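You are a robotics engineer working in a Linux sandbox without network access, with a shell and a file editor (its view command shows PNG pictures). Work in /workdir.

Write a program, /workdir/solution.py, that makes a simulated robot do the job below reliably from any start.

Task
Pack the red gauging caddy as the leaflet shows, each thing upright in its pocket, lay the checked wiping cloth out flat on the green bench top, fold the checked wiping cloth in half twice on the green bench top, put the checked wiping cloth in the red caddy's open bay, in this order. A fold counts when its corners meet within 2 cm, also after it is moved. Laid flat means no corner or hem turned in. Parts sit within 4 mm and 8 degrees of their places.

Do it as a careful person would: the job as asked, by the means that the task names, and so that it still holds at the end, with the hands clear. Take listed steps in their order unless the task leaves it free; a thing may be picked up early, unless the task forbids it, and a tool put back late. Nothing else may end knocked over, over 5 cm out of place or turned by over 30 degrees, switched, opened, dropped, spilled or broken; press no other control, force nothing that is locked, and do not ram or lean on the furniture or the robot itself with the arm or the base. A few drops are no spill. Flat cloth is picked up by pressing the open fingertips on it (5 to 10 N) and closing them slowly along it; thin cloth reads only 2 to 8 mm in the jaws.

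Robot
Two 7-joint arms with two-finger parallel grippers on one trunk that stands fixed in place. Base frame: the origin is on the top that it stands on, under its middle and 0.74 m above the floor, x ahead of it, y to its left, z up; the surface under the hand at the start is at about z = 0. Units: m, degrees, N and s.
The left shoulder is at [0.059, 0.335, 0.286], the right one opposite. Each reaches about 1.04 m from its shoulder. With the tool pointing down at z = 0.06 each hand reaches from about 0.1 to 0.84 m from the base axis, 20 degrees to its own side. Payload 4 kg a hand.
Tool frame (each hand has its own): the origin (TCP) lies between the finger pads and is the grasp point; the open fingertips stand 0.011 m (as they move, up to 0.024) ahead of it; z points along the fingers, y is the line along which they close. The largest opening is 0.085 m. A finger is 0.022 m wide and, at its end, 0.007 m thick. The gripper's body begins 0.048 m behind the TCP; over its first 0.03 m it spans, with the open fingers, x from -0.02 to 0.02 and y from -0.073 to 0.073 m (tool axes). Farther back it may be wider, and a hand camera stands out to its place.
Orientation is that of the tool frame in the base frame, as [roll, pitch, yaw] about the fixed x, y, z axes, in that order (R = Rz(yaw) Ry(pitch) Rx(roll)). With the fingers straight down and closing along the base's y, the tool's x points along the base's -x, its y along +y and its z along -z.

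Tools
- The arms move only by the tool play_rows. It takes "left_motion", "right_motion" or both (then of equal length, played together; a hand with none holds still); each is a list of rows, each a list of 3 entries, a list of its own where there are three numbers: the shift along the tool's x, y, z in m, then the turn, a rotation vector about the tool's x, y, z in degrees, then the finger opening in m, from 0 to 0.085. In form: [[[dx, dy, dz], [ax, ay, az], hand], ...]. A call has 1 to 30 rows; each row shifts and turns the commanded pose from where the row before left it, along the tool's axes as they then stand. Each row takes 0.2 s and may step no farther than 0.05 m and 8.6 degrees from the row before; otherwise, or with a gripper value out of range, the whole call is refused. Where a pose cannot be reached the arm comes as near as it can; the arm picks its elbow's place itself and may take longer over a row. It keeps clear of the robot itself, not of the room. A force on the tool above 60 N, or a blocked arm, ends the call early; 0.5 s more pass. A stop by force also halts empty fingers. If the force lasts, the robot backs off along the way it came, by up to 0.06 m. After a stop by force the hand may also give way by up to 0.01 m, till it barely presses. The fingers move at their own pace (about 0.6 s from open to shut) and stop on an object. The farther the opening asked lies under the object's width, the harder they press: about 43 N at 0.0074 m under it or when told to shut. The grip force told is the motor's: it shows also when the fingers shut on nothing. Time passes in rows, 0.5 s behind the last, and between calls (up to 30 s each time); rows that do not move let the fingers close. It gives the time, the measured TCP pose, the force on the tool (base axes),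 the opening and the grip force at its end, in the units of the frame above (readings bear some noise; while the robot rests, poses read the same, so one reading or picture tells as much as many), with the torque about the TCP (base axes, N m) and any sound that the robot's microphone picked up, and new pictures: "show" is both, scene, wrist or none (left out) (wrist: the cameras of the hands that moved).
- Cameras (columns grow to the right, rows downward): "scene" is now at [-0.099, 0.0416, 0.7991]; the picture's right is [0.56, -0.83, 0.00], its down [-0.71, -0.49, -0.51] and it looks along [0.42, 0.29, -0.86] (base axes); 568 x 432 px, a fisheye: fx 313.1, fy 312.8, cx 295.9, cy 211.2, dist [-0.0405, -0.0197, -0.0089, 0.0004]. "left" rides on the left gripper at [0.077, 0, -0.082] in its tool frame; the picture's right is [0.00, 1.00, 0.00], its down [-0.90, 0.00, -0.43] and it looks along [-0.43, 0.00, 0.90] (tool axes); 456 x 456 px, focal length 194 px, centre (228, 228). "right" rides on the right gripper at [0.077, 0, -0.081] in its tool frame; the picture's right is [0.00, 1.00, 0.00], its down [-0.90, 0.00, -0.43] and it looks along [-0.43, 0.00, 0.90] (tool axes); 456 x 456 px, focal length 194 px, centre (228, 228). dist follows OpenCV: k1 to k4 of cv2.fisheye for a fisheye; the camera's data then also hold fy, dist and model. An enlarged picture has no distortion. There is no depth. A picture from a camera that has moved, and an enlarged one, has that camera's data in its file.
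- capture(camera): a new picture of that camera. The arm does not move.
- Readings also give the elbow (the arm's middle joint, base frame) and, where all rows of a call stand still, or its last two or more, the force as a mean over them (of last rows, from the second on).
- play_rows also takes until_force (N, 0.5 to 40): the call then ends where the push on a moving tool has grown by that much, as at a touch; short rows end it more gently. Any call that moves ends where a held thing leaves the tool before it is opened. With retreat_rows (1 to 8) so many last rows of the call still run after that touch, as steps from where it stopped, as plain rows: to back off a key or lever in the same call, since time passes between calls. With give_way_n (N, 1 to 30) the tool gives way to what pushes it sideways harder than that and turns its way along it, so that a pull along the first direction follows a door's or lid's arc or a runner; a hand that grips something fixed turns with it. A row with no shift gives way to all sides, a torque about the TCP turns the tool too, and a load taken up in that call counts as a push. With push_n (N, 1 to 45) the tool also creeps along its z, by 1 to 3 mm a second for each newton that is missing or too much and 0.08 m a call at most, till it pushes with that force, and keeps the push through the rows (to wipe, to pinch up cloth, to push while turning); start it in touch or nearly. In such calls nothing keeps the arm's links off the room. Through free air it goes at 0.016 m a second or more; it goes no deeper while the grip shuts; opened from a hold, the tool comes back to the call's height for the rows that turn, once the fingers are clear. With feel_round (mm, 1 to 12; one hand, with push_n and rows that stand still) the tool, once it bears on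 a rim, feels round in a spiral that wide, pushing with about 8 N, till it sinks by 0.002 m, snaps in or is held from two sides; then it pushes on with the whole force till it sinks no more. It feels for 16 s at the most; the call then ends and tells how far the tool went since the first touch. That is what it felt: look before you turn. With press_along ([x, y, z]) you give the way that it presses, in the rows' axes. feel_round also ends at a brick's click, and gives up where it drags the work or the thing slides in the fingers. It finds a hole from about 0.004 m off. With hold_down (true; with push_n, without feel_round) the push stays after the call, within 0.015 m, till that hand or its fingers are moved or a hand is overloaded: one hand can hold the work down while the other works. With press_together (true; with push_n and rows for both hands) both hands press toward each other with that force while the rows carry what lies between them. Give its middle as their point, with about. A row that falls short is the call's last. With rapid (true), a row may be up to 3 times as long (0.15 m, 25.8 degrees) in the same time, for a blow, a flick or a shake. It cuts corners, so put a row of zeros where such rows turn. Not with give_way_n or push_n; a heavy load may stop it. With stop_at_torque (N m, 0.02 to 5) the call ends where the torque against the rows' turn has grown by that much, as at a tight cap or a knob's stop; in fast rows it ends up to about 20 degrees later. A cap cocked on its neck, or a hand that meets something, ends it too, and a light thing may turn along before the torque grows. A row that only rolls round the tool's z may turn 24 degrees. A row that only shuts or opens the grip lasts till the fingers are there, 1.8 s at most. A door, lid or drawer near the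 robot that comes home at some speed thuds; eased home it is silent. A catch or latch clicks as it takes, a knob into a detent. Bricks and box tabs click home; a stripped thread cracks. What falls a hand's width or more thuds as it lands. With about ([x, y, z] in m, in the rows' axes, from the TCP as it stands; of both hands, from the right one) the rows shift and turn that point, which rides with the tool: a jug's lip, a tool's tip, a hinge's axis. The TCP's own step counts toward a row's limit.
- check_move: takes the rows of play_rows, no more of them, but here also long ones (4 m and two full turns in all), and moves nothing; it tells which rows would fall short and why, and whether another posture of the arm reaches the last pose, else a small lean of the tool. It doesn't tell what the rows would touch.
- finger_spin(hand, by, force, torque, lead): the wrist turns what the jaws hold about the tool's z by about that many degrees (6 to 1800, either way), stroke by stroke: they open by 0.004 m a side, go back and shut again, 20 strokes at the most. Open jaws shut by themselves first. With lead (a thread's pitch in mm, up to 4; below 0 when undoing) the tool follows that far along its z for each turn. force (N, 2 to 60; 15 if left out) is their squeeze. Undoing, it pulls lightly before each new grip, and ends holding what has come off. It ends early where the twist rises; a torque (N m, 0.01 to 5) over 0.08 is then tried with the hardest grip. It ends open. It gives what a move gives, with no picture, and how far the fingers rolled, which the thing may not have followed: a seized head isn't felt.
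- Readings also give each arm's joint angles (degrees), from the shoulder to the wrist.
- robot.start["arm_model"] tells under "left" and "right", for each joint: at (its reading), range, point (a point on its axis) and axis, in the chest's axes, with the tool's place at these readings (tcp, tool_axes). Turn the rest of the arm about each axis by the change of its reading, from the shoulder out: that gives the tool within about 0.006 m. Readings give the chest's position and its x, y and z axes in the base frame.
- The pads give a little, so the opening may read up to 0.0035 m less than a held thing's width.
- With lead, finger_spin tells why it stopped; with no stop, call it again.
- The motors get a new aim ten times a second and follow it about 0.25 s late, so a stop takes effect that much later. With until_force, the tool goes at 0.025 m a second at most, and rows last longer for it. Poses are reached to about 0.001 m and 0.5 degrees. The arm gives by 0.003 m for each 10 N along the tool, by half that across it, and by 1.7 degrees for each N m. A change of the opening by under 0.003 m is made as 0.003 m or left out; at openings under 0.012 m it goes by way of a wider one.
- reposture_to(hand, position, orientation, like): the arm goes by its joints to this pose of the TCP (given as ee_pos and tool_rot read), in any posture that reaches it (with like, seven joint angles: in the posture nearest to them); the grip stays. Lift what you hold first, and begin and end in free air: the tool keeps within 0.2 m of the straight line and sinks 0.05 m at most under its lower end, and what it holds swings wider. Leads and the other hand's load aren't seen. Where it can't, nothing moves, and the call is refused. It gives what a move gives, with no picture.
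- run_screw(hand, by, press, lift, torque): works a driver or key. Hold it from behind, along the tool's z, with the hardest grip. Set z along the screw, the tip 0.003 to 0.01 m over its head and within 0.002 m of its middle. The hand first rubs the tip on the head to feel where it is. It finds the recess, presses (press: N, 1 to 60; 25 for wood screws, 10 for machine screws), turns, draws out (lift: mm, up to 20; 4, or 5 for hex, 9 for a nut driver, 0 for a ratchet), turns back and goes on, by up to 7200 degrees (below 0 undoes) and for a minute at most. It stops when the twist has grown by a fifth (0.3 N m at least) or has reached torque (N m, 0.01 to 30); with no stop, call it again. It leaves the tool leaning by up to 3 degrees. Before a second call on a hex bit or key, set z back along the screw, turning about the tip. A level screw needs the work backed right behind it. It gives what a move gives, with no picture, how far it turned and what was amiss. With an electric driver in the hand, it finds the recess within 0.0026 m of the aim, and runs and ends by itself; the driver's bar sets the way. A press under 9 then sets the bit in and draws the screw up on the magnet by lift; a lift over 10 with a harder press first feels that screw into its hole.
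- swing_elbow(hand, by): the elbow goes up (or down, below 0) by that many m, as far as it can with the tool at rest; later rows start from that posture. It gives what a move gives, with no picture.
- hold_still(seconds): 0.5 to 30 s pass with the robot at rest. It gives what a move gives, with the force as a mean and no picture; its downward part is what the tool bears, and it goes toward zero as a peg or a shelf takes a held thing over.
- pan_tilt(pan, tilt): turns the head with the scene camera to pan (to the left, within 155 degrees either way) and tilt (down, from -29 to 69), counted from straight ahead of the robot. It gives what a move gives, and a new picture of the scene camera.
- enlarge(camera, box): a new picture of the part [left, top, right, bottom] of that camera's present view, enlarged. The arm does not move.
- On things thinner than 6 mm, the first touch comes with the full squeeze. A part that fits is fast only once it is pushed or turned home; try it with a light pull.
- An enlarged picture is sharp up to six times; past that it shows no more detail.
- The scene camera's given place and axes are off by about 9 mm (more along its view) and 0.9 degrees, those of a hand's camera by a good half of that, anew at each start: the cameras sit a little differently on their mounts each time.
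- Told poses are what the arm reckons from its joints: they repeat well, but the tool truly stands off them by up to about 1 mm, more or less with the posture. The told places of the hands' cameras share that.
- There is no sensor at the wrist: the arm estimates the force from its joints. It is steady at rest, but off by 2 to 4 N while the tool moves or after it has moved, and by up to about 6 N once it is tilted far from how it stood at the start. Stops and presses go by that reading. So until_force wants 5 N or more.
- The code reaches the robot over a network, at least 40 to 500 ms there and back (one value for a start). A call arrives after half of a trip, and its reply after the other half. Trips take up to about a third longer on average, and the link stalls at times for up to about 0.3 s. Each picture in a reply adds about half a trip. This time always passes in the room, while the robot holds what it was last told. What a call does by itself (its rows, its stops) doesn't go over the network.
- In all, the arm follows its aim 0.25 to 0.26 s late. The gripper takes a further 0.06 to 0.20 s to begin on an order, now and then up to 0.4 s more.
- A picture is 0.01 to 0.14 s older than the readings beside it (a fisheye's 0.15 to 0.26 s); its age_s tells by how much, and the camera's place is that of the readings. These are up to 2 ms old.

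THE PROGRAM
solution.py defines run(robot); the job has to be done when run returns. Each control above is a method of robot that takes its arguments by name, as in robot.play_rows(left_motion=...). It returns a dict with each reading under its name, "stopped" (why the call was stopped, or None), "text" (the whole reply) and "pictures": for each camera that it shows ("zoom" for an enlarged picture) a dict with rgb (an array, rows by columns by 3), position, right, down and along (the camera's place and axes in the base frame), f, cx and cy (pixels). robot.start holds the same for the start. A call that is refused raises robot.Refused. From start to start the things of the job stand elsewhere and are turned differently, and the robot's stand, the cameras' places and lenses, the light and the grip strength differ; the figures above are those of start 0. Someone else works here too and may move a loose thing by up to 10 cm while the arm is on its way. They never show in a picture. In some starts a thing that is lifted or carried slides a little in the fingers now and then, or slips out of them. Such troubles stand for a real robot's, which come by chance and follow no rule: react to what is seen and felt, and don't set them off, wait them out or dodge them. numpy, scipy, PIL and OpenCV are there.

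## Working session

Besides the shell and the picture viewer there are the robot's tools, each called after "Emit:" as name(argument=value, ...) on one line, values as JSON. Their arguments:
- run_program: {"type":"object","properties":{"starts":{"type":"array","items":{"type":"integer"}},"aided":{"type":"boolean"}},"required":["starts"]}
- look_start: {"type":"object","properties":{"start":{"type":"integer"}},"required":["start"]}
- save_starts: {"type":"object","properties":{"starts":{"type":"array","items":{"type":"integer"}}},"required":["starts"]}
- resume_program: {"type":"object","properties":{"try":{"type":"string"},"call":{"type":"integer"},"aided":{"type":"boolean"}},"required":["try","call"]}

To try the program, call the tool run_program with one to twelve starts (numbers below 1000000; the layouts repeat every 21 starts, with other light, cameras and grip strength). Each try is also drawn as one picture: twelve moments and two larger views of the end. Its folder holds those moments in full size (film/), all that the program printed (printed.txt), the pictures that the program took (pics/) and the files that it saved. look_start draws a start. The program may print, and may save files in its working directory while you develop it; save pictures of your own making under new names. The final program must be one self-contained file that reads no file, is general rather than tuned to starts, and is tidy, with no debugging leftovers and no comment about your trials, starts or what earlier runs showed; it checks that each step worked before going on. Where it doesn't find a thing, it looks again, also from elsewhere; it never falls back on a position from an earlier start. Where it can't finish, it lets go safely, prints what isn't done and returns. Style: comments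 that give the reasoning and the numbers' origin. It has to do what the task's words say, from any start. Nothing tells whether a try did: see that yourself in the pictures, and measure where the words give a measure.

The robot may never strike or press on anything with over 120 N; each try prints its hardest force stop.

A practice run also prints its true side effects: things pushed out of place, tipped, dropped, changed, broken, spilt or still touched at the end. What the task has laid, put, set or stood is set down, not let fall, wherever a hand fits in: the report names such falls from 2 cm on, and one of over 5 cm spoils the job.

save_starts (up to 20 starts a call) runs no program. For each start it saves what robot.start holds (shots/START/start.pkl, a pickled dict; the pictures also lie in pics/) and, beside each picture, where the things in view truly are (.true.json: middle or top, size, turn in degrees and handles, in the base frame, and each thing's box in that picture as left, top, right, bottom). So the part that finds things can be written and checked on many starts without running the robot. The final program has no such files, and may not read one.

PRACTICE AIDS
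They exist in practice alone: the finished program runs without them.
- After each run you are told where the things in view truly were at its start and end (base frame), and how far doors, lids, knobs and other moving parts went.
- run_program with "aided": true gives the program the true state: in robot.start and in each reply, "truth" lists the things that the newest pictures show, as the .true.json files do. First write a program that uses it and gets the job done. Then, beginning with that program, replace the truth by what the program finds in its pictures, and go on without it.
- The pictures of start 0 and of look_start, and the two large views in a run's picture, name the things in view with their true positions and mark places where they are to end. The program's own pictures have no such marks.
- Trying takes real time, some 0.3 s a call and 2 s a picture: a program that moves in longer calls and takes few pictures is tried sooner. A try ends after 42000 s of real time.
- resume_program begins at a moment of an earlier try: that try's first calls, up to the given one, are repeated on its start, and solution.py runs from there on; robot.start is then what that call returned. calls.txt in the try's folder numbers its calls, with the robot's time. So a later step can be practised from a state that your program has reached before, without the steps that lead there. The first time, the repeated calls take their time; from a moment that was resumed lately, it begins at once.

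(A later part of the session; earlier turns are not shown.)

```bash
cd /workdir && cat src/p0*.py src/p1*.py
```

```text
"""Pack the gauging caddy, then spread, fold and stow the wiping cloth.

Lengths are in metres and angles in degrees, in the robot's base frame unless
said otherwise. Every place is found in the pictures; only the sizes of the
things and of the robot are built in.
"""
import itertools
from dataclasses import dataclass

import cv2
import numpy as np
from scipy import ndimage
from scipy.optimize import least_squares
from scipy.spatial.transform import Rotation


class GiveUp(Exception):
    """A step has failed and cannot be put right."""


# ---------------------------------------------------------------- geometry

UP = np.array([0.0, 0.0, 1.0])
NO_LEAN = np.zeros(3)
HANDS = ("left", "right")
OTHER = {"left": "right", "right": "left"}
SHOULDER = {"left": np.array([0.059, 0.335, 0.286]),
            "right": np.array([0.059, -0.335, 0.286])}
# From the arm model: the wrist lies 0.31 behind the TCP, and the elbow's range
# keeps it 0.245 to 0.729 from the shoulder. Both ends are given a margin.
WRIST_TO_TCP = 0.31
WRIST_RANGE = (0.258, 0.703)
OPEN = 0.085


def length(v):
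    return float(np.linalg.norm(v))


def unit(v):
    return np.asarray(v, float) / length(v)


def flat(v):
    """The point or vector, or several, with the height taken away."""
    return np.asarray(v, float)[..., :2] @ np.eye(2, 3)


def bearing(v):
    return float(np.degrees(np.arctan2(v[1], v[0])))


def towards(angle):
    """The level unit vector with that bearing."""
    return np.array([np.cos(np.radians(angle)), np.sin(np.radians(angle)), 0.0 * angle])


def wrap(angle):
    return (angle + 180) % 360 - 180


def left_of(v):
    return np.array([-v[1], v[0], 0.0])


def yawed(angle):
    """The rotation matrix about the upright axis."""
    return np.array([towards(angle), towards(angle + 90), UP]).T


def tilted(lean):
    """The rotation that tips the upright axis along `lean`, by its length."""
    return Rotation.from_rotvec(left_of(lean), degrees=True).as_matrix()


def attitude(heading, lean=NO_LEAN):
    """The tool's rotation: fingers down, its camera on the side away from
    `heading`, and then its body tipped along the level vector `lean`."""
    return tilted(lean) @ yawed(heading) @ np.diag([-1.0, 1.0, -1.0])


def heading_and_lean(rot):
    """The inverse of attitude()."""
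    body = -rot[:, 2]
    spread = length(body[:2])
    lean = flat(body) / max(spread, 1e-9) * np.degrees(np.arctan2(spread, body[2]))
    return bearing(-(tilted(-lean) @ rot)[:, 0]), lean


def wrist_turn(hand, point, heading):
    """How far the last joint stands from its stop, 0 to 360. It cannot pass
    the heading that points straight away from the arm's own base."""
    return (heading - bearing(point - SHOULDER[hand])) % 360


def wrist_distance(hand, point, rot):
    return length(point - rot[:, 2] * WRIST_TO_TCP - SHOULDER[hand])


def in_reach(hand, point, rot):
    return WRIST_RANGE[0] <= wrist_distance(hand, point, rot) <= WRIST_RANGE[1]


def lean_to_reach(hand, point):
    """The least lean, to or from the arm's base, that brings a TCP in reach."""
    outward = unit(flat(point - SHOULDER[hand]))
    for angle in sorted(range(-60, 45), key=abs):
        rot = attitude(0, outward * angle)
        if in_reach(hand, point, rot):
            return outward * angle
    return NO_LEAN


def fingertip(opening):
    """How far the fingertips stand ahead of the TCP. They swing on links of
    0.057, from 0.011 when open to 0.024 when shut."""
    return 0.024 - 0.057 * (0.995 - np.sqrt(1 - (opening / 0.114 - 0.1) ** 2))


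@dataclass
class Place:
    """Where something stands: its foot's middle and its turn."""
    at: np.ndarray
    yaw: float = 0.0

    def world(self, points):
        return np.asarray(points) @ yawed(self.yaw).T + self.at

    def local(self, points):
        return (np.asarray(points) - self.at) @ yawed(self.yaw)

    def moved(self, change):
        """This place shifted by change[:2] and turned by change[2], if given."""
        return Place(self.at + flat(change), self.yaw + sum(change[2:]))


# ---------------------------------------------------------------- pictures

class Picture:
    """A picture with its camera's place, corrected by the mount's error: a
    shift and a rotation vector (radians) in the axes of `carrier`."""

    def __init__(self, data, carrier, error):
        self.data = data
        self.rgb = data["rgb"].astype(np.float32)
        self.carrier = carrier
        self.correct(error)

    def correct(self, error):
        data = self.data
        twist = Rotation.from_rotvec(self.carrier @ error[3:]).as_matrix()
        self.eye = np.array(data["position"]) + self.carrier @ error[:3]
        self.axes = np.array([data["right"], data["down"], data["along"]]) @ twist.T

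    def pixel(self, points):
        """Column and row of points; whole numbers are the pixels' middles."""
        data = self.data
        seen = (points - self.eye) @ self.axes.T
        if data.get("model") == "fisheye":
            radius = np.maximum(np.hypot(seen[..., 0], seen[..., 1]), 1e-9)
            angle = np.arctan2(radius, seen[..., 2])
            bend = 1 + sum(k * angle ** (2 * i + 2) for i, k in enumerate(data["dist"]))
            # Beyond 1.1 rad the lens formula folds back into the picture.
            scale = np.where(angle < 1.1, angle * bend / radius, 1e6)
        else:
            scale = 1 / np.maximum(seen[..., 2], 1e-6)
        focal = [data["f"], data.get("fy", data["f"])]
        return seen[..., :2] * scale[..., None] * focal + [data["cx"] - 0.5, data["cy"] - 0.5]

    def on_level(self, pixels, height):
        """Where the rays of pixels meet a level (for pictures without distortion)."""
        data = self.data
        slope = (pixels + 0.5 - [data["cx"], data["cy"]]) / data["f"]
        rays = slope @ self.axes[:2] + self.axes[2]
        return self.eye + rays * ((height - self.eye[2]) / rays[..., 2])[..., None]


def tones(rgb):
    """Lightness, warmth and greenness, as logarithms: exposure and colour cast
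    then only add a constant to each."""
    red, green, blue = np.moveaxis(np.log(rgb + 4), -1, 0)
    return np.stack([green, (red - blue) / 2, green - (red + blue) / 2], -1)


BENCH_WARM, BENCH_GREEN = -0.03, 0.14  # the bench top's tones next to white paper


class TopView:
    """A picture redrawn on a level plane, as a map with square cells. Taller
    things appear as the shadows that a lamp at the camera would cast."""

    def __init__(self, picture, centre, half, cell, height=0.0):
        self.eye, self.cell, self.height = picture.eye, cell, height
        self.origin = flat(centre) - [half, half, -height]
        size = int(2 * half / cell) + 1
        self.grid = self.points(np.dstack(np.meshgrid(np.arange(size), np.arange(size))))
        source = picture.pixel(self.grid).astype(np.float32)
        limit = np.array(picture.rgb.shape[1::-1]) - 1
        self.seen = ((source >= 0) & (source <= limit)).all(-1)
        self.rgb = cv2.remap(picture.rgb, np.clip(source, -9, 9999), None, cv2.INTER_LINEAR)
        # The bench top serves as the grey card for exposure and colour cast.
        raw = tones(cv2.GaussianBlur(self.rgb, (0, 0), 0.8))
        sample = tones(cv2.blur(picture.rgb, (5, 5))[::4, ::4]).reshape(-1, 3)
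        bench = ((sample[:, 0] > 4.0) & (abs(sample[:, 1] - BENCH_WARM) < 0.14)
                 & (abs(sample[:, 2] - 0.16) < 0.08))
        card = np.median(sample[bench], 0) if bench.sum() > 50 else [4.9, BENCH_WARM, BENCH_GREEN]
        self.light, self.warm, self.green = np.moveaxis(raw - card + [0, BENCH_WARM, BENCH_GREEN], -1, 0)

    def points(self, cells):
        cells = np.asarray(cells, float)
        return self.origin + self.cell * np.concatenate([cells, cells[..., :1] * 0], -1)

    def cells(self, points):
        """The cells that hide, or are hidden by, points at any height."""
        rays = points - self.eye
        stretch = (self.height - self.eye[2]) / np.minimum(rays[..., 2:], -1e-3)
        return (self.eye + rays * stretch - self.origin)[..., :2] / self.cell

    def read(self, layer, points, outside=0.0):
        cells = self.cells(points)
        return ndimage.map_coordinates(np.asarray(layer, np.float32), [cells[..., 1], cells[..., 0]],
                                       order=1, cval=outside)

    def coloured(self, hue, span, strength):
        """Cells whose hue (0 orange, 90 green, 180 blue) is that, and strong enough."""
        off = wrap(np.degrees(np.arctan2(self.green, self.warm)) - hue)
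        return self.seen & (abs(off) < span) & (np.hypot(self.green, self.warm) > strength)

    def bench(self):
        return (self.seen & (abs(self.green - BENCH_GREEN) < 0.075) & (abs(self.warm - BENCH_WARM) < 0.1)
                & (self.light > -0.9))

    def disc(self, diameter):
        size = 2 * max(1, round(diameter / self.cell / 2)) + 1
        return cv2.getStructuringElement(cv2.MORPH_ELLIPSE, (size, size))

    def opened(self, mask, diameter):
        """The mask without its parts narrower than that."""
        return cv2.morphologyEx(mask.astype(np.uint8), cv2.MORPH_OPEN, self.disc(diameter)) > 0

    def closed(self, mask, diameter):
        """The mask with its gaps narrower than that filled."""
        return cv2.morphologyEx(mask.astype(np.uint8), cv2.MORPH_CLOSE, self.disc(diameter)) > 0

    def grown(self, mask, diameter):
        return cv2.dilate(mask.astype(np.uint8), self.disc(diameter)) > 0

    def silhouette(self, points):
        """The mask of the cells that a convex body covers."""
        mask = np.zeros(self.seen.shape, np.uint8)
        corners = np.clip(hull(self.cells(points)), -30000, 30000)
        return cv2.fillConvexPoly(mask, np.round(corners).astype(np.int32), 1) > 0

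    def blobs(self, mask, least_area):
        """The outlines of a mask's connected parts, as cells, largest first."""
        found, _ = cv2.findContours(mask.astype(np.uint8), cv2.RETR_EXTERNAL, cv2.CHAIN_APPROX_SIMPLE)
        found = [c[:, 0].astype(np.float32) for c in found
                 if cv2.contourArea(c) * self.cell ** 2 > least_area]
        return sorted(found, key=cv2.contourArea, reverse=True)


def hull(cells):
    return cv2.convexHull(np.asarray(cells, np.float32))[:, 0]


def overlap(one, other):
    """The shared area of two convex outlines over the area that either covers."""
    shared, _ = cv2.intersectConvexConvex(one, other)
    return shared / max(cv2.contourArea(one) + cv2.contourArea(other) - shared, 1e-9)


COMPASS = np.array([towards(a)[:2] for a in range(0, 360, 10)]).T


def fit_outline(view, blob, points, start, turns, tolerance):
    """Shift (and turn) a convex body until its silhouette reaches as far as the
    blob in every direction. Directions that are off by more than the tolerance
    count little, so a part may be hidden. Gives the place and the overlap."""
    reach = (blob @ COMPASS).max(0) + 0.5

    def outline(change):
        return view.cells(start.moved(change).world(points))

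    def misfit(change):
        return ((outline(change) @ COMPASS).max(0) - reach) * view.cell

    steps = np.array([0.0002, 0.0002, 0.2][:2 + turns])
    change = np.zeros(len(steps))
    for softness in (8, 4, 2, 1, 1, 1):
        error = misfit(change)
        slopes = np.array([misfit(change + step) - error for step in np.diag(steps)]).T
        weight = 1 / np.hypot(1, error / (tolerance * softness))
        change = change - steps * np.linalg.lstsq(slopes * weight[:, None], error * weight, rcond=1e-3)[0]
    return start.moved(change), overlap(hull(outline(change)), hull(blob))


def climb(score, place, step, least):
    """The nearest best place, by steps that halve whenever none of them helps."""
    best = score(place)
    while step >= least:
        tries = [place.moved(np.multiply(way, [step, step, step * 400]))
                 for way in itertools.product((-1, 0, 1), repeat=3) if any(way)]
        scores = [score(other) for other in tries]
        if max(scores) > best:
            best, place = max(scores), tries[int(np.argmax(scores))]
        else:
            step /= 2
    return place, best


def fit_marks(view, marks, starts):
    """The place where a thing's marks (pairs of a mask and of points that should
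    lie in it) fit best, and the share that do. Blurred masks draw it near first."""
    fits = [(place, 0.0) for place in starts]
    for blur, keep in ((0.015, 6), (0.007, 3), (0.003, 1)):
        layers = [(cv2.GaussianBlur(mask.astype(np.float32), (0, 0), blur / view.cell), points)
                  for mask, points in marks]

        def score(place):
            return np.mean([view.read(layer, place.world(points)).mean() for layer, points in layers])

        places = sorted((place for place, _ in fits), key=score, reverse=True)[:keep]
        fits = [climb(score, place, blur, blur / 4) for place in places]
    return fits[0] if fits else (None, 0.0)


# ---------------------------------------------------------------- moving and looking

class Rig:
    """The robot, driven by poses in the base frame. A way is a list of stations:
    the TCP's place, the tool's rotation and the opening (None: as before)."""

    def __init__(self, robot):
        self.robot = robot
        self.last = robot.start
        self.asked = {hand: OPEN for hand in HANDS}
        self.mount = {camera: np.zeros(6) for camera in HANDS + ("scene",)}

    def pose(self, hand):
        rot = Rotation.from_euler("xyz", self.last[hand + "_tool_rot"], degrees=True)
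        return np.array(self.last[hand + "_ee_pos"]), rot.as_matrix()

    def is_at(self, hand, point, within):
        return length(self.pose(hand)[0] - point) < within

    def width(self, hand):
        return self.last[hand + "_grip_width"]

    def rows(self, ways, step, turn):
        """Rows for one or both hands along their ways, in step with each other.
        The tool turns the way round that keeps the last joint off its stop."""
        rows = {hand: [] for hand in ways}
        now = {hand: (*self.pose(hand), self.asked[hand]) for hand in ways}
        for stations in zip(*ways.values()):
            legs, count = {}, 1
            for hand, (goal, rot, opening) in zip(ways, stations):
                point, before, was = now[hand]
                now[hand] = (goal, before if rot is None else rot, was if opening is None else opening)
                (heading, lean), (new_heading, new_lean) = map(heading_and_lean, (before, now[hand][1]))
                swing = (wrist_turn(hand, goal, new_heading) - wrist_turn(hand, point, heading)
                         + wrap(bearing(goal - SHOULDER[hand]) - bearing(point - SHOULDER[hand])))
                legs[hand] = (goal - point, before, heading, swing, lean, new_lean - lean)
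                angle = 1.03 * np.hypot(swing, length(new_lean - lean))
                count = max(count, int(np.ceil(max(length(goal - point) / step, angle / turn))))
            for hand, (shift, rot, heading, swing, lean, tip) in legs.items():
                for share in np.arange(1, count + 1) / count:
                    after = attitude(heading + swing * share, lean + tip * share)
                    rows[hand].append([(rot.T @ shift / count).tolist(),
                                       Rotation.from_matrix(rot.T @ after).as_rotvec(degrees=True).tolist(),
                                       float(now[hand][2])])
                    rot = after
        return rows

    def play(self, rows, **options):
        """Play rows, 30 to a call. Gives the reason for an early stop, or None."""
        for first in range(0, len(next(iter(rows.values()))), 30):
            part = {hand + "_motion": rows[hand][first:first + 30] for hand in rows}
            self.last = self.robot.play_rows(**part, **options)
            for hand in rows:
                self.asked[hand] = part[hand + "_motion"][-1][2]
            if self.last["stopped"]:
                return self.last["stopped"]
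        return None

    def move(self, hand, way, step=0.045, turn=8.3, **options):
        """A row may step 0.05 and turn 8.6 degrees; the defaults stay just under."""
        return self.play(self.rows({hand: way}, step, turn), **options)

    def jaws(self, hand, openings, **options):
        """Stand still and go through these openings, one to a row."""
        return self.play({hand: [[[0, 0, 0], [0, 0, 0], float(w)] for w in openings]}, **options)

    def rise(self, hand, height, opening=None):
        """Go straight up to that height, unless the TCP is higher already."""
        point = self.pose(hand)[0]
        return self.move(hand, [(flat(point) + UP * max(height, point[2]), None, opening)])

    def is_twisted(self, hand):
        """Rows let the elbow drift to one side, until a joint meets its stop."""
        return abs(self.last[hand + "_joint angles"][2]) > 40

    def untwist(self, hand, point, rot):
        """Go by the joints to a pose in free air, with the elbow straight over the
        line from shoulder to wrist. The two arms count their turns opposite ways."""
        sign = 1 if hand == "right" else -1
        swing = bearing(point - rot[:, 2] * WRIST_TO_TCP - SHOULDER[hand])
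        roll = wrist_turn(hand, point, heading_and_lean(rot)[0]) - 180
        try:
            self.last = self.robot.reposture_to(
                hand=hand, position=point.tolist(), like=[sign * swing, 30, 0, 75, 0, 60, float(sign * roll)],
                orientation=Rotation.from_matrix(rot).as_euler("xyz", degrees=True).tolist())
        except self.robot.Refused:
            pass

    def can_follow(self, hand, way):
        rows = self.rows({hand: way}, 1.0, 60)[hand]
        try:
            reply = self.robot.check_move(**{hand + "_motion": rows})
        except self.robot.Refused:
            return False
        return not reply.get(hand + " hand would fall short")

    def picture(self, camera, data):
        axes = np.array([data["right"], data["down"], data["along"]]).T
        return Picture(data, axes if camera == "scene" else self.pose(camera)[1], self.mount[camera])

    def look(self, camera):
        return self.picture(camera, self.robot.capture(camera=camera)["pictures"][camera])

    def look_closely(self, camera, wide, points):
        """An enlarged picture of the part of `wide` that shows these points."""
        pixels = wide.pixel(points)
        size = np.array(wide.rgb.shape[1::-1])
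        half = int(np.clip(np.ptp(pixels, axis=0).max() / 2 + 6, 40, size.min() // 2))
        x, y = np.clip((pixels.min(0) + pixels.max(0)) / 2, half, size - half).astype(int).tolist()
        reply = self.robot.enlarge(camera=camera, box=[x - half, y - half, x + half, y + half])
        return self.picture(camera, reply["pictures"]["zoom"])
```

```bash
cd /workdir && cat src/p2.py
```

```text
# ---------------------------------------------------------------- the rigid things

def rings(*profile):
    """Points on a turned body, from pairs of radius and height."""
    return np.array([towards(a) * r + UP * z for r, z in profile for a in range(0, 360, 15)])


def block(size, rounding=0.0):
    """Points on a box that stands on the origin, with rounded edges."""
    signs = np.array(list(itertools.product((-1, 1), repeat=3)))
    core = signs * (np.array(size) / 2 - rounding) + UP * size[2] / 2
    ball = [unit(v) for v in itertools.product((-1, 0, 1), repeat=3) if any(v)]
    return np.unique((core[:, None] + rounding * np.array(ball)).reshape(-1, 3), axis=0)


@dataclass(frozen=True, eq=False)
class Kind:
    """One sort of thing; the sizes are measured from close pictures."""
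    name: str
    tiers: tuple       # radius and top of the cylinders that enclose it, from the foot up
    painted: np.ndarray  # points on the part that has the tell-tale colour
    colour: tuple      # its hue, the span allowed round it, and its least strength
    banded: bool       # whether a label or band may cut that colour in two
    grips: tuple       # heights for the fingertips and the widths there, best first
    round: bool = True

    @property
    def height(self):
        return self.tiers[-1][1]


BOTTLE = Kind("dip bottle", ((0.023, 0.076), (0.014, 0.095)),
              rings((0.01375, 0.079), (0.01375, 0.094), (0.013, 0.095)), (184, 30, 0.28), False,
              ((0.042, 0.045), (0.052, 0.045), (0.080, 0.0275)))
TAPE = Kind("dip tape", ((0.031, 0.064),), block((0.024, 0.060, 0.064), 0.004), (35, 20, 0.36), False,
            ((0.036, 0.024), (0.036, 0.060)), round=False)
GREEN_TUB = Kind("water paste tub", ((0.0195, 0.052),),
                 rings((0.018, 0), (0.019, 0.001), (0.0195, 0.051), (0.0185, 0.052)), (104, 22, 0.33), True,
                 ((0.034, 0.039),))
PINK_TUB = Kind("fuel paste tub", ((0.0165, 0.058),),
                rings((0.015, 0), (0.016, 0.001), (0.0165, 0.057), (0.0155, 0.058)), (-70, 22, 0.24), True,
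                ((0.036, 0.033),))
WEIGHT = Kind("dip weight", ((0.011, 0.088),),
              rings((0.010, 0), (0.011, 0.001), (0.011, 0.072), (0.0045, 0.088)), (42, 26, 0.25), True,
              ((0.048, 0.022), (0.060, 0.022)))
TORCH = Kind("safety torch", ((0.0135, 0.07), (0.016, 0.096)),
             rings((0.0125, 0), (0.0133, 0.001), (0.016, 0.076), (0.016, 0.096)), (2, 19, 0.27), True,
             ((0.070, 0.032),))
THERMOMETER = Kind("cased thermometer", ((0.007, 0.12), (0.009, 0.136)),
                   rings((0.009, 0.121), (0.009, 0.134), (0.0075, 0.136)), None, False,
                   ((0.108, 0.018),))
# The thermometer starts in a black holder that is screwed to the bench.
HOLDER_RADIUS, HOLDER_HEIGHT, HOLDER_FLOOR = 0.0225, 0.05, 0.004

# The caddy's own x runs across it and its y from the pockets to the open bay.
CADDY_SIZE = (0.202, 0.344, 0.038)
BAY_FLOOR, POCKET_FLOOR, BLOCK_TOP = 0.004, 0.008, 0.035
BLOCK_MIDDLE = np.array([0.0, -0.097, BLOCK_TOP])
BAY_MIDDLE = np.array([0.0, 0.071, 0.0])
# The leaflet's steps in their order: what goes where, and the pocket's width.
POCKETS = [(BOTTLE, (0.068, -0.134), 0.0467), (BOTTLE, (0.006, -0.134), 0.0467),
           (TAPE, (-0.072, -0.130), 0.0248), (GREEN_TUB, (0.070, -0.060), 0.0386),
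           (PINK_TUB, (0.018, -0.060), 0.0326), (WEIGHT, (-0.028, -0.054), 0.0224),
           (TORCH, (-0.070, -0.058), 0.0274), (THERMOMETER, (-0.031, -0.098), 0.0144)]
SLOT_LENGTH = 0.0607
# The leaflet is an A3 sheet on an easel; it faces its own +y and leans back.
LEAFLET_HALF, LEAFLET_SIDE = 0.21, ((0.0965, 0.0), (-0.0375, 0.265), (-0.0965, 0.0))
LEAFLET = np.array([[x, y, z] for x in (-LEAFLET_HALF, LEAFLET_HALF) for y, z in LEAFLET_SIDE])


@dataclass
class Bench:
    """The bench top: u runs along it away from the robot, v across it to the
    left, where its edge is free. Both count from the base frame's origin."""
    yaw: float
    near: float
    far: float
    wall: float
    edge: float

    @property
    def u(self):
        return towards(self.yaw)

    @property
    def v(self):
        return towards(self.yaw + 90)

    def at(self, u, v, z=0.0):
        return self.u * u + self.v * v + UP * z

    def corners(self, inset=0.0):
        return np.array([self.at(u, v) for u in (self.near + inset, self.far - inset)
                         for v in (self.wall + inset, self.edge - inset)])


def find_bench(picture):
    """The rectangle round the green that lies about the robot."""
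    view = TopView(picture, np.array([0.35, 0.3, 0.0]), 1.0, 0.004)
    parts = view.blobs(view.opened(view.bench(), 0.03), 0.01)
    if not parts:
        return None
    # Arms and things cut the top into pieces; green farther off is something else.
    whole = parts[0]
    for part in parts[1:]:
        if np.linalg.norm(part[:, None] - whole[None], axis=2).min() * view.cell < 0.3:
            whole = np.vstack([whole, part])
    box = view.points(cv2.boxPoints(cv2.minAreaRect(whole)))
    side = max(box[1] - box[0], box[2] - box[1], key=length)
    side = unit(side) * np.sign(side @ box.mean(0))
    along, across = box @ side, box @ left_of(side)
    return Bench(bearing(side), along.min(), along.max(), across.min(), across.max())


def patch(xs, ys, z, count=8):
    """A grid of points on a level rectangle."""
    return np.array([[x, y, z] for x in np.linspace(*xs, count) for y in np.linspace(*ys, count)])


def find_caddy(view):
    """The caddy from its red bay and the dark block of pockets beside it."""
    red = view.coloured(-32, 20, 0.35)
    dark = view.seen & ~red & ~view.bench() & (view.light < -0.35)
    marks = [(red, patch((-0.09, 0.09), (-0.015, 0.16), 0.02)),
             (dark, patch((-0.092, 0.092), (-0.163, -0.031), BLOCK_TOP))]
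    starts = [Place(view.points(bay.mean(0)) - yawed(yaw) @ BAY_MIDDLE, yaw)
              for bay in view.blobs(view.opened(red, 0.03), 0.006)[:3] for yaw in range(0, 360, 30)]
    place, score = fit_marks(view, marks, starts)
    return place if score > 0.6 else None


def find_leaflet(view, bench):
    """The leaflet from the edges of its paper against the bench top. Behind it
    is a wall of the same shade, so the rest of its outline tells nothing."""
    paper = (view.seen & view.silhouette(bench.corners(0.02)) & (view.green < 0.06)
             & (view.light > -0.25) & (np.hypot(view.green, view.warm) < 0.16))
    paper = view.opened(view.closed(view.opened(paper, 0.008), 0.02), 0.04)
    rim = view.grown(paper, 0.012) & view.grown(view.bench() & ~paper, 0.012)
    near, far = LEAFLET[:3], LEAFLET[3:]
    edges = [np.linspace(near[0], far[0], 36)]
    for foot, top, back in (near, far):
        edges += [np.linspace(foot, (foot + top) / 2, 12), np.linspace(foot, back, 12)]
    # Any corner of the paper may be a corner of the sheet's foot.
    starts = [Place(corner - yawed(bench.yaw + turn) @ foot, bench.yaw + turn)
              for blob in view.blobs(paper, 0.02)
              for corner in view.points(cv2.approxPolyDP(blob, 0.012 / view.cell, True)[:, 0])
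              for foot in (near[0], far[0]) for turn in range(-40, 41, 8)]
    place, score = fit_marks(view, [(rim, np.vstack(edges))], starts)
    return place if score > 0.3 else None


def sightings(view, kind, foot=0.0, hidden_below=0.0):
    """All places where something of this kind seems to stand upright with its
    foot at that height, each with its overlap, best first."""
    white = (view.light > 0.08) & (np.hypot(view.green, view.warm) < 0.09) | (view.rgb.min(-1) > 248)
    white = view.opened(view.seen & white, 0.012)
    if kind.colour is None:
        mask = white
    else:
        # The caddy's red blurs into other hues at its edges.
        mask = view.coloured(*kind.colour) & ~view.grown(view.opened(view.coloured(-32, 12, 0.4), 0.002), 0.004)
        mask = view.closed(mask, 0.004) if kind.banded else view.opened(mask, 0.002)

    def joined(pairs, gap):
        return [hull(np.vstack([one, other])) for one, other in pairs
                if np.linalg.norm(one[:, None] - other[None], axis=2).min() * view.cell < gap]

    blobs = [hull(blob) for blob in view.blobs(mask, 0.00006)[:12]]
    if kind.banded:
        blobs += joined(itertools.combinations(blobs[:6], 2), 0.07)
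    if kind is TORCH:
        # Its lens may glare so that the thin rim round it is lost.
        blobs += joined(itertools.product(blobs, view.blobs(white, 0.0003)[:20]), 0.008)
    points = kind.painted.copy()
    points[:, 2] = np.maximum(points[:, 2], hidden_below - foot)
    middle = foot + (points[:, 2].min() + points[:, 2].max()) / 2
    found = []
    for blob in blobs:
        ray = view.points((blob.min(0) + blob.max(0)) / 2) - view.eye
        at = flat(view.eye + ray * (middle - view.eye[2]) / ray[2]) + UP * foot
        fits = [fit_outline(view, blob, points, Place(at, yaw), not kind.round, 0.0007)
                for yaw in ((0,) if kind.round else (0, 45, 90, 135))]
        found.append(max(fits, key=lambda fit: fit[1]))
    return sorted(found, key=lambda fit: -fit[1])


# ---------------------------------------------------------------- the pockets as a gauge

def caddy_edges(filled, with_rim):
    """Points on the edges of the pockets from `filled` on, and on the block's
    border; their normals toward the lighter or redder side; which are border."""
    rows = []

    def rectangle(middle, size, border, sides):
        for side in sides:
            normal = towards(side)
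            reach, half = abs(normal[:2]) @ size / 2, abs(normal[1::-1]) @ size / 2 - 0.004
            for shift in np.arange(-half, half, 0.004):
                rows.append((flat(middle) + normal * reach + left_of(normal) * shift, normal, border))

    for kind, middle, width in POCKETS[filled:]:
        if kind.round:
            for angle in np.linspace(0, 360, int(width * 1200), endpoint=False):
                rows.append((flat(middle) + towards(angle) * width / 2, towards(angle), False))
        else:
            rectangle(middle, (width, SLOT_LENGTH), False, (0, 90, 180, 270))
    if with_rim:
        rectangle(BLOCK_MIDDLE, (0.194, 0.142), True, (0, 90, 180, 270))
    points, normals, border = map(np.array, zip(*rows))
    return points + UP * BLOCK_TOP, normals, border


def edge_layers(rgb):
    """What rises across a pocket's edge (lightness) and the border (redness)."""
    logs = np.log(rgb + 5)
    return logs.mean(-1), (logs[..., 0] - logs[..., 1]) / 2


def search_edges(picture, caddy, edges, span):
    """The place within `span` and 6 degrees where most edges rise as they should,
    and the share that do."""
    points, normals, border = edges
    view = TopView(picture, caddy.world(BLOCK_MIDDLE), 0.14 + span, 0.001, BLOCK_TOP)
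    slopes = []
    for layer in edge_layers(view.rgb):
        slope = np.array([ndimage.gaussian_filter(layer, 1.5, order) for order in ((0, 1), (1, 0))])
        slopes.append(slope / np.hypot(np.hypot(*slope), 0.03) * view.seen)
    reach, best = int(span / view.cell), (caddy, -np.inf)
    for turn in np.arange(-6, 6.1, 1.5):
        place = caddy.moved([0, 0, turn])
        corners = np.round(view.cells(place.world(points))).astype(int) - reach
        total = sum(np.tensordot(normal[:2], slopes[int(b)][:, y:y + 2 * reach + 1, x:x + 2 * reach + 1], 1)
                    for (x, y), normal, b in zip(corners, normals @ yawed(place.yaw).T, border))
        y, x = np.unravel_index(total.argmax(), total.shape)
        if total.max() > best[1]:
            best = (place.moved(np.array([x - reach, y - reach]) * view.cell), total.max())
    return best[0], best[1] / len(points)


def snap_edges(picture, caddy, edges, reach):
    """The pixels where the edges truly lie, and which of them were found."""
    points, normals, border = edges
    steps = np.arange(-reach - 0.001, reach + 0.001, 0.0002)
    pixels = picture.pixel(caddy.world(points[:, None] + normals[:, None] * steps[:, None]))
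    light, red = (ndimage.map_coordinates(layer, [pixels[..., 1], pixels[..., 0]], order=1, cval=np.nan)
                  for layer in edge_layers(picture.rgb))
    rise = ndimage.gaussian_filter1d(np.where(border[:, None], red, light), 2, order=1)[:, 5:-5]
    peak = np.nan_to_num(rise).argmax(1)
    found = (np.nan_to_num(rise).max(1) > 0.01) & (peak > 0) & (peak < rise.shape[1] - 1)
    # From the bay's side the block's flank shows, as dark as its top.
    found &= ~(border & (normals[:, 1] > 0.5) & (caddy.local(picture.eye)[1] > points[:, 1]))
    return pixels[np.arange(len(peak)), peak + 5][found], found


def edge_errors(picture, caddy, edges, snapped):
    """How far each found edge lies beside the model's, in units of its scatter."""
    pixels, found = snapped
    off = caddy.local(picture.on_level(pixels, BLOCK_TOP)) - edges[0][found]
    return (off * edges[1][found]).sum(1) / (0.0018 * (picture.eye[2] - BLOCK_TOP))


def softened(errors):
    """Errors whose squares grow only slowly for a wrong edge."""
    return np.sign(errors) * np.sqrt(np.log1p(errors ** 2))


def locate_caddy(picture, guess, filled, span):
    """The caddy's place in one picture, and the share of its edges that agree."""
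    edges = caddy_edges(filled, True)
    caddy, _ = search_edges(picture, guess, edges, span)
    for reach in (0.003, 0.0015):
        snapped = snap_edges(picture, caddy, edges, reach)
        if snapped[1].sum() < 20:
            return guess, 0.0
        fit = least_squares(lambda x: softened(edge_errors(picture, caddy.moved(x), edges, snapped)),
                            np.zeros(3), x_scale=[1, 1, 500])
        caddy = caddy.moved(fit.x)
    return caddy, (abs(fit.fun) < 1.3).sum() / len(edges[0])


def calibrate(pictures, guess, mount_scatter, caddy_known=False):
    """A camera's mount error, the caddy's place and the share of edges that agree,
    from pictures of the empty pockets. Seen with the hand turned different ways,
    the mount's error turns along while the caddy stays."""
    edges, rimmed = caddy_edges(0, False), caddy_edges(0, True)

    def search(picture, depth):
        picture.correct(np.concatenate([picture.carrier.T @ picture.data["along"] * depth, np.zeros(3)]))
        return search_edges(picture, guess, rimmed, 0.05)

    # An error along the view changes the scale, which a plain search cannot bridge.
    depth = max(np.arange(-0.018, 0.019, 0.006), key=lambda d: search(pictures[0], d)[1])
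    places = [search(picture, depth)[0] for picture in pictures]
    # The unknowns count in units of their scatter. Each picture has a small error
    # of its own, since the tool stands up to 1 mm off its told pose.
    scatter = np.concatenate([[1e-5, 1e-5, 1e-3] if caddy_known else [0.05, 0.05, 10], mount_scatter]
                             + [[0.0006] * 3 + [0.0015] * 3] * len(pictures))

    def errors(scaled, snaps, soften):
        unknown = scaled * scatter
        parts = [scaled]
        for picture, snapped, own in zip(pictures, snaps, unknown[9:].reshape(-1, 6)):
            picture.correct(unknown[3:9] + own)
            parts.append(soften(edge_errors(picture, guess.moved(unknown[:3]), edges, snapped)) / 2)
        return np.concatenate(parts)

    scaled = np.zeros(len(scatter))
    for reach, soften in ((0.003, np.asarray), (0.003, softened), (0.0015, softened)):
        snaps = [snap_edges(picture, place, edges, reach) for picture, place in zip(pictures, places)]
        scaled = least_squares(errors, scaled, args=(snaps, soften), max_nfev=15).x
        agreeing = (abs(errors(scaled, snaps, np.asarray)[len(scaled):]) < 1).sum()
        places = [guess.moved((scaled * scatter)[:3])] * len(pictures)
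    return (scaled * scatter)[3:9], places[0], agreeing / len(edges[0]) / len(pictures)
```

```bash
cd /workdir && sed -n 1,330p src/p3.py
```

```text
# ---------------------------------------------------------------- what stands where

# The hand's camera and the middle of its free view, in the tool's axes: the palm
# hides what lies more than 36 degrees from the tool's z.
CAMERA_AT, CAMERA_AIM = np.array([0.077, 0.0, -0.082]), unit([-0.25, 0.0, 1.0])
# The head's pole: its foot and its bracket, as seen from the hands' cameras.
POLE_AXIS = np.array([-0.02, 0.0, 0.0])
POLE_FOOT, POLE_BRACKET = (0.05, 0.05), (0.078, 0.028, 0.135)


def hand_balls(opening):
    """Balls (x, y, z, radius) in the tool's axes that outline the hand."""
    tip, inner = fingertip(opening), opening / 2
    knuckle = 0.03 + 0.365 * opening
    balls = [(0, 0, -0.07, 0.024), (0, 0, -0.105, 0.04), (0.05, 0, -0.11, 0.025), (0.085, 0, -0.092, 0.03)]
    balls += [(0, 0, -back, 0.048) for back in (0.14, 0.18, 0.22, 0.265, 0.31)]
    for side in (-1, 1):
        for back, thick in ((0, 0.008), (0.012, 0.014), (0.024, 0.014), (0.036, 0.016)):
            balls += [(x, side * y, tip - back, 0) for x in (-0.011, 0, 0.011) for y in (inner, inner + thick)]
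        for back in (0.05, 0.065, 0.08):
            balls += [(x, side * knuckle, tip - back, 0.012) for x in (-0.004, 0.004)]
            balls += [(x, side * knuckle / 2, tip - back - 0.005, 0.012) for x in (-0.008, 0.008)]
    return np.array(balls)


def outside(*gaps):
    """The distance to a box-like body, from the gaps to it along its axes."""
    gaps = np.array(gaps)
    return np.linalg.norm(np.maximum(gaps, 0), axis=0) + np.minimum(gaps.max(0), 0)


def cylinder_gap(points, at, radius, top):
    return outside(np.linalg.norm((points - at)[..., :2], axis=-1) - radius, points[..., 2] - at[2] - top)


def box_gap(points, place, half_x, half_y, top):
    x, y, z = np.moveaxis(place.local(points), -1, 0)
    return outside(abs(x) - half_x, abs(y) - half_y, z - top)


@dataclass(eq=False)
class Thing:
    kind: Kind
    place: Place
    packed: bool = False

    def gap(self, points):
        if not self.kind.round:
            return box_gap(points, self.place, *self.kind.painted.max(0))
        return np.min([cylinder_gap(points, self.place.at, *tier) for tier in self.kind.tiers], 0)


class Room:
    """What the robot has found so far, and how near a hand would come to it."""

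    def __init__(self, bench, caddy, leaflet):
        self.bench, self.caddy, self.leaflet = bench, caddy, leaflet
        self.holder = None
        self.things = []

    def move_caddy(self, caddy):
        for thing in self.things:
            if thing.packed:
                thing.place = Place(caddy.world(self.caddy.local(thing.place.at)), caddy.yaw)
        self.caddy = caddy

    def leaflet_gap(self, points):
        x, y, z = np.moveaxis(self.leaflet.local(points), -1, 0)
        (front, _), (ridge, top), (back, _) = LEAFLET_SIDE
        normal = unit([top, front - ridge])
        side = np.max([(y - front) * normal[0] + z * normal[1], back - y, z - top], 0)
        return outside(abs(x) - LEAFLET_HALF, side)

    def gaps(self, points, but=None, caddy=True):
        """Each point's distance to the nearest thing other than `but`."""
        origin = Place(np.zeros(3))
        gaps = [points[..., 2], points @ self.bench.v - self.bench.wall, self.leaflet_gap(points),
                cylinder_gap(points, origin.at, *POLE_FOOT), box_gap(points, origin, *POLE_BRACKET),
                cylinder_gap(points, POLE_AXIS, 0.03, 0.8)]
        gaps += [cylinder_gap(points, flat(SHOULDER[hand]), 0.052, 0.35) for hand in HANDS]
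        gaps += [thing.gap(points) for thing in self.things if thing is not but]
        if caddy:
            gaps.append(box_gap(points, self.caddy, CADDY_SIZE[0] / 2, CADDY_SIZE[1] / 2, CADDY_SIZE[2]))
        if self.holder is not None:
            gaps.append(cylinder_gap(points, self.holder, HOLDER_RADIUS, HOLDER_HEIGHT))
        return np.min(gaps, 0)

    def clearance(self, points, rots, balls, **options):
        """The least gap of these balls, for each of the tool's poses."""
        middles = np.asarray(points)[:, None] + balls[:, :3] @ np.swapaxes(rots, 1, 2)
        return (self.gaps(middles, **options) - balls[:, 3]).min(1)

    def route(self, hand, start, goal, balls, but=None):
        """A way from one pose to another: up, round the arm's base in an arc, and
        down. The arc is raised, or bent in or out, and the hand is turned early or
        late, by as little as a clearance of 0.02 asks."""
        (point, rot), (end, end_rot) = start, goal
        (heading, lean), (end_heading, end_lean) = heading_and_lean(rot), heading_and_lean(end_rot)
        first, last = flat(point - SHOULDER[hand]), flat(end - SHOULDER[hand])
        turns = wrist_turn(hand, point, heading), wrist_turn(hand, end, end_heading)
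        share = np.linspace(0, 1, 3 + int(max(length(last - first) / 0.03, abs(turns[1] - turns[0]) / 20)))
        angles = bearing(first) + wrap(bearing(last) - bearing(first)) * share
        radii = np.interp(share, (0, 1), (length(first), length(last)))
        slope = np.interp(share, (0, 1), (point[2], end[2]))
        rots = {pace: np.array([attitude(angle + np.interp(part, (0, 1), turns), lean + (end_lean - lean) * part)
                                for angle, part in zip(angles, np.interp(share, pace, (0, 1)))])
                for pace in ((0, 1), (0, 0.6), (0.4, 1))}
        ends = self.clearance([point, end], np.array([rot, end_rot]), balls, but=but)
        wanted, best = min(0.02, ends.min() - 0.002), (-np.inf, None)
        options = itertools.product(np.arange(min(point[2], end[2]), 0.56, 0.025), (0, 0.05, -0.05, 0.1, -0.1), rots)
        for height, bend, pace in sorted(options, key=lambda o: o[0] + abs(o[1]) + 0.02 * (o[2] != (0, 1))):
            points = flat(SHOULDER[hand]) + towards(angles).T * (radii + bend * np.sin(np.pi * share))[:, None]
            points[:, 2] = np.maximum(height, slope)
            gap = self.clearance(points, rots[pace], balls, but=but).min()
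            wrists = np.linalg.norm(points - rots[pace][:, :, 2] * WRIST_TO_TCP - SHOULDER[hand], axis=1)
            gap -= max(0, WRIST_RANGE[0] - 0.01 - wrists.min(), wrists.max() - WRIST_RANGE[1] - 0.015)
            if gap > best[0]:
                best = (gap, list(zip(points, rots[pace])))
            if gap >= wanted:
                break
        return [(at, turned, None) for at, turned in best[1][:-1:2] + [best[1][-1], goal]]


class Worker:
    """The robot in its room: travelling, parking and finding the rigid things."""

    def __init__(self, rig):
        self.rig = rig
        self.room = None

    def travel(self, hand, point, rot, opening=None):
        """Take the empty hand to a pose, clear of everything. Where the arm falls
        short, it starts once more from its parking place, untwisted."""
        rig = self.rig
        opening = rig.asked[hand] if opening is None else opening
        for again in (False, True):
            way = self.room.route(hand, rig.pose(hand), (point, rot), hand_balls(opening))
            if rig.move(hand, [(at, turned, opening) for at, turned, _ in way]) or again or rig.is_at(hand, point, 0.012):
                break
            # On that way the tool may sink by 0.05, and the leaflet is 0.265 high.
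            rig.rise(hand, 0.36)
            if rig.pose(hand)[0][2] > 0.32:
                rig.untwist(hand, *self.parking(hand))
        return rig.is_at(hand, point, 0.012)

    def parking(self, hand):
        """Out of the other arm's way and out of the scene camera's view of the things:
        the left hand beyond the bench's edge, the right one high along the wall."""
        angle, radius, height, lean = (15, 0.45, 0.36, 0) if hand == "left" else (0, 0.7, 0.72, 75)
        outward = towards(self.room.bench.yaw + angle)
        return (flat(SHOULDER[hand]) + outward * radius + UP * height,
                attitude(bearing(-outward), -outward * lean))

    def park(self, hand):
        point, rot = self.parking(hand)
        if (self.rig.is_at(hand, point, 0.02) or self.travel(hand, point, rot)) and self.rig.is_twisted(hand):
            self.rig.untwist(hand, point, rot)

    def viewpoint(self, hand, target, distance, turn=180):
        """The pose from which the hand's camera sees a point, that far off."""
        heading, lean = bearing(target - SHOULDER[hand]) + turn, NO_LEAN
        for _ in range(4):
            rot = attitude(heading, lean)
            point = target - rot @ (CAMERA_AT + CAMERA_AIM * distance)
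            if in_reach(hand, point, rot):
                break
            lean = lean_to_reach(hand, point) * 1.1
        return point, rot

    def find_furniture(self, wide):
        """The bench, the caddy and the leaflet in a picture of the scene camera."""
        bench = find_bench(wide)
        if bench is None:
            return None
        view = TopView(wide, bench.corners().mean(0), 0.8, 0.0025)
        caddy, leaflet = find_caddy(view), find_leaflet(view, bench)
        return Room(bench, caddy, leaflet) if caddy and leaflet else None

    def get_bearings(self):
        """Clear the view, find the furniture, and calibrate all three cameras."""
        rig = self.rig
        bench = find_bench(rig.picture("scene", rig.last["pictures"]["scene"]))
        if bench is None:
            bench = find_bench(self.turn_head(20))
        if bench is None:
            raise GiveUp("the green bench top was not found")
        # Nothing else is known yet, so the hands pass well above the leaflet's 0.265.
        self.room = Room(bench, None, None)
        for hand in HANDS:
            rig.rise(hand, 0.34)
            rig.move(hand, [(*self.parking(hand), OPEN)])
        for pan in (20, 45, 0, 70):
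            wide = self.turn_head(pan)
            self.room = self.find_furniture(wide)
            if self.room:
                break
        else:
            raise GiveUp("the caddy or the leaflet was not found")
        block_corners = self.room.caddy.world(BLOCK_MIDDLE + patch((-0.13, 0.13), (-0.11, 0.11), 0, 2))
        close = rig.look_closely("scene", wide, block_corners)
        for hand in ("right", "left"):
            self.park(OTHER[hand])
            self.calibrate_hand(hand)
        # Scatter of the scene camera's mount, as the robot's data sheet gives it.
        rig.mount["scene"], _, _ = calibrate([close], self.room.caddy, [0.006, 0.006] + [0.012] * 4, True)
        wide.correct(rig.mount["scene"])
        better = self.find_furniture(wide)
        if better:
            self.room.bench, self.room.leaflet = better.bench, better.leaflet

    def turn_head(self, pan):
        self.rig.last = self.rig.robot.pan_tilt(pan=pan, tilt=69)
        return self.rig.look("scene")

    def calibrate_hand(self, hand):
        """Two near views from opposite sides fix the camera's offset; a farther
        one parts its shift from its tilt."""
        rig, room = self.rig, self.room
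        for extra in (0, 30):
            pictures = []
            for turn, distance in ((255, 0.245), (165, 0.34), (75, 0.245)):
                middle = room.caddy.world(BLOCK_MIDDLE)
                self.travel(hand, *self.viewpoint(hand, middle, distance, turn + extra), OPEN)
                around = room.caddy.world(BLOCK_MIDDLE + patch((-0.11, 0.11), (-0.085, 0.085), 0, 2))
                pictures.append(rig.look_closely(hand, rig.look(hand), around))
            error, caddy, agreeing = calibrate(pictures, room.caddy, [0.004, 0.004, 0.008, 0.008, 0.008, 0.008])
            if agreeing > 0.6:
                # The scene camera saw the leaflet with much the same error as the caddy.
                room.leaflet = room.leaflet.moved((caddy.at - room.caddy.at)[:2])
                rig.mount[hand], room.caddy = error, caddy
                return
        raise GiveUp("the caddy's pockets were not found")

    def spot(self, view, kind):
        """Where things of this kind seem to stand on the bench, and how well each fits."""
        room = self.room
        for place, share in sightings(view, kind, HOLDER_FLOOR if kind is THERMOMETER else 0.0):
            free = min(room.leaflet_gap(place.at + UP * 0.02),
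                       box_gap(place.at, room.caddy, CADDY_SIZE[0] / 2, CADDY_SIZE[1] / 2, 1.0))
            if kind is THERMOMETER:
                # Other things are white too; only this one rises from a black holder.
                holder = place.world(rings((0.017, 0.02), (0.017, HOLDER_HEIGHT - HOLDER_FLOOR)))
                share *= ((view.read(view.light, holder) < -0.5).mean() > 0.6
                          and view.read(view.bench(), place.world(rings((0.04, 0.02)))).mean() > 0.15)
            if free > 0:
                yield place, share

    def observe(self, view, least):
        """Bring the loose things up to date from a view. One whose place shows bare
        bench is forgotten, and where two kinds claim a patch the better fit has it."""
        room, bare = self.room, view.bench()
        room.things = [thing for thing in room.things if thing.packed or view.read(
            bare, thing.place.world(thing.kind.painted * [0.6, 0.6, 0.95])).mean() < 0.85]
        loose = [thing for thing in room.things if not thing.packed]
        found = [(share, kind, place) for kind in dict.fromkeys(self.missing() + [thing.kind for thing in loose])
                 for place, share in self.spot(view, kind) if share > least]
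        claimed = []
        for _, kind, place in sorted(found, key=lambda sighting: -sighting[0]):
            outline = hull(view.cells(place.world(kind.painted)))
            if any(overlap(outline, other) > 0.25 for other in claimed):
                continue
            claimed.append(outline)
            near = [thing for thing in room.things if length(flat(thing.place.at - place.at)) < 0.025]
            if not near and kind in self.missing():
                room.things.append(Thing(kind, place))
            elif near and near[0].kind is kind:
                near[0].place = place
            else:
                continue
            if kind is THERMOMETER:
                room.holder = flat(place.at)

    def missing(self):
        kinds = [kind for kind, _, _ in POCKETS]
        for thing in self.room.things:
            kinds.remove(thing.kind)
        return kinds

    def survey(self):
        """Find all loose things afresh: by the scene camera, patch by patch from
        the caddy's near side on, and what it misses by the hands' cameras."""
        rig, room, bench = self.rig, self.room, self.room.bench
        for hand in HANDS:
            self.park(hand)
        room.things = [thing for thing in room.things if thing.packed]
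        middle = room.caddy.at @ bench.u
        patches = [bench.at(middle + du, np.interp(share, (0, 1), (bench.wall, bench.edge)))
                   for du in (-0.25, 0.1, -0.55, 0.45) for share in (0.7, 0.3)]
        wide = rig.look("scene")
        for centre in patches:
            if self.missing():
                close = rig.look_closely("scene", wide, centre + patch((-0.17, 0.17), (-0.17, 0.17), 0.04, 2))
                self.observe(TopView(close, centre, 0.32, 0.001), 0.72)
        for centre, hand in itertools.product(patches[:4], HANDS):
            if self.missing() and length(flat(centre - SHOULDER[hand])) > 0.25:
                self.park(OTHER[hand])
                self.travel(hand, *self.viewpoint(hand, centre, 0.42), OPEN)
                self.observe(TopView(rig.look(hand), centre, 0.35, 0.001), 0.62)


# ---------------------------------------------------------------- packing

CARRY_HEIGHT = 0.11  # of a carried thing's foot: over all but the thermometer
SQUEEZE = 0.008      # asked under a thing's width: the jaws' full 43 N
TILTS = (0, 15, -15, 28, -28, 40, -40)


@dataclass
class Grip:
    """How a thing is taken and put in. The tool leans the same way at both ends,
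    about its closing line, so the pads stay upright and so does the thing."""
    hand: str
    tip: float      # height of the fingertips over the thing's foot
    width: float
    slack: float    # room on each side of the thing on the way down
    tilt: float
    taking: float = 0.0
    putting: float = 0.0
    merit: float = 0.0

    @property
    def opening(self):
        return self.width + 2 * self.slack

    def resembles(self, other):
        return (self.hand, self.tilt) == (other.hand, other.tilt) and abs(wrap(self.taking - other.taking)) < 40

    def pose(self, foot, heading):
```

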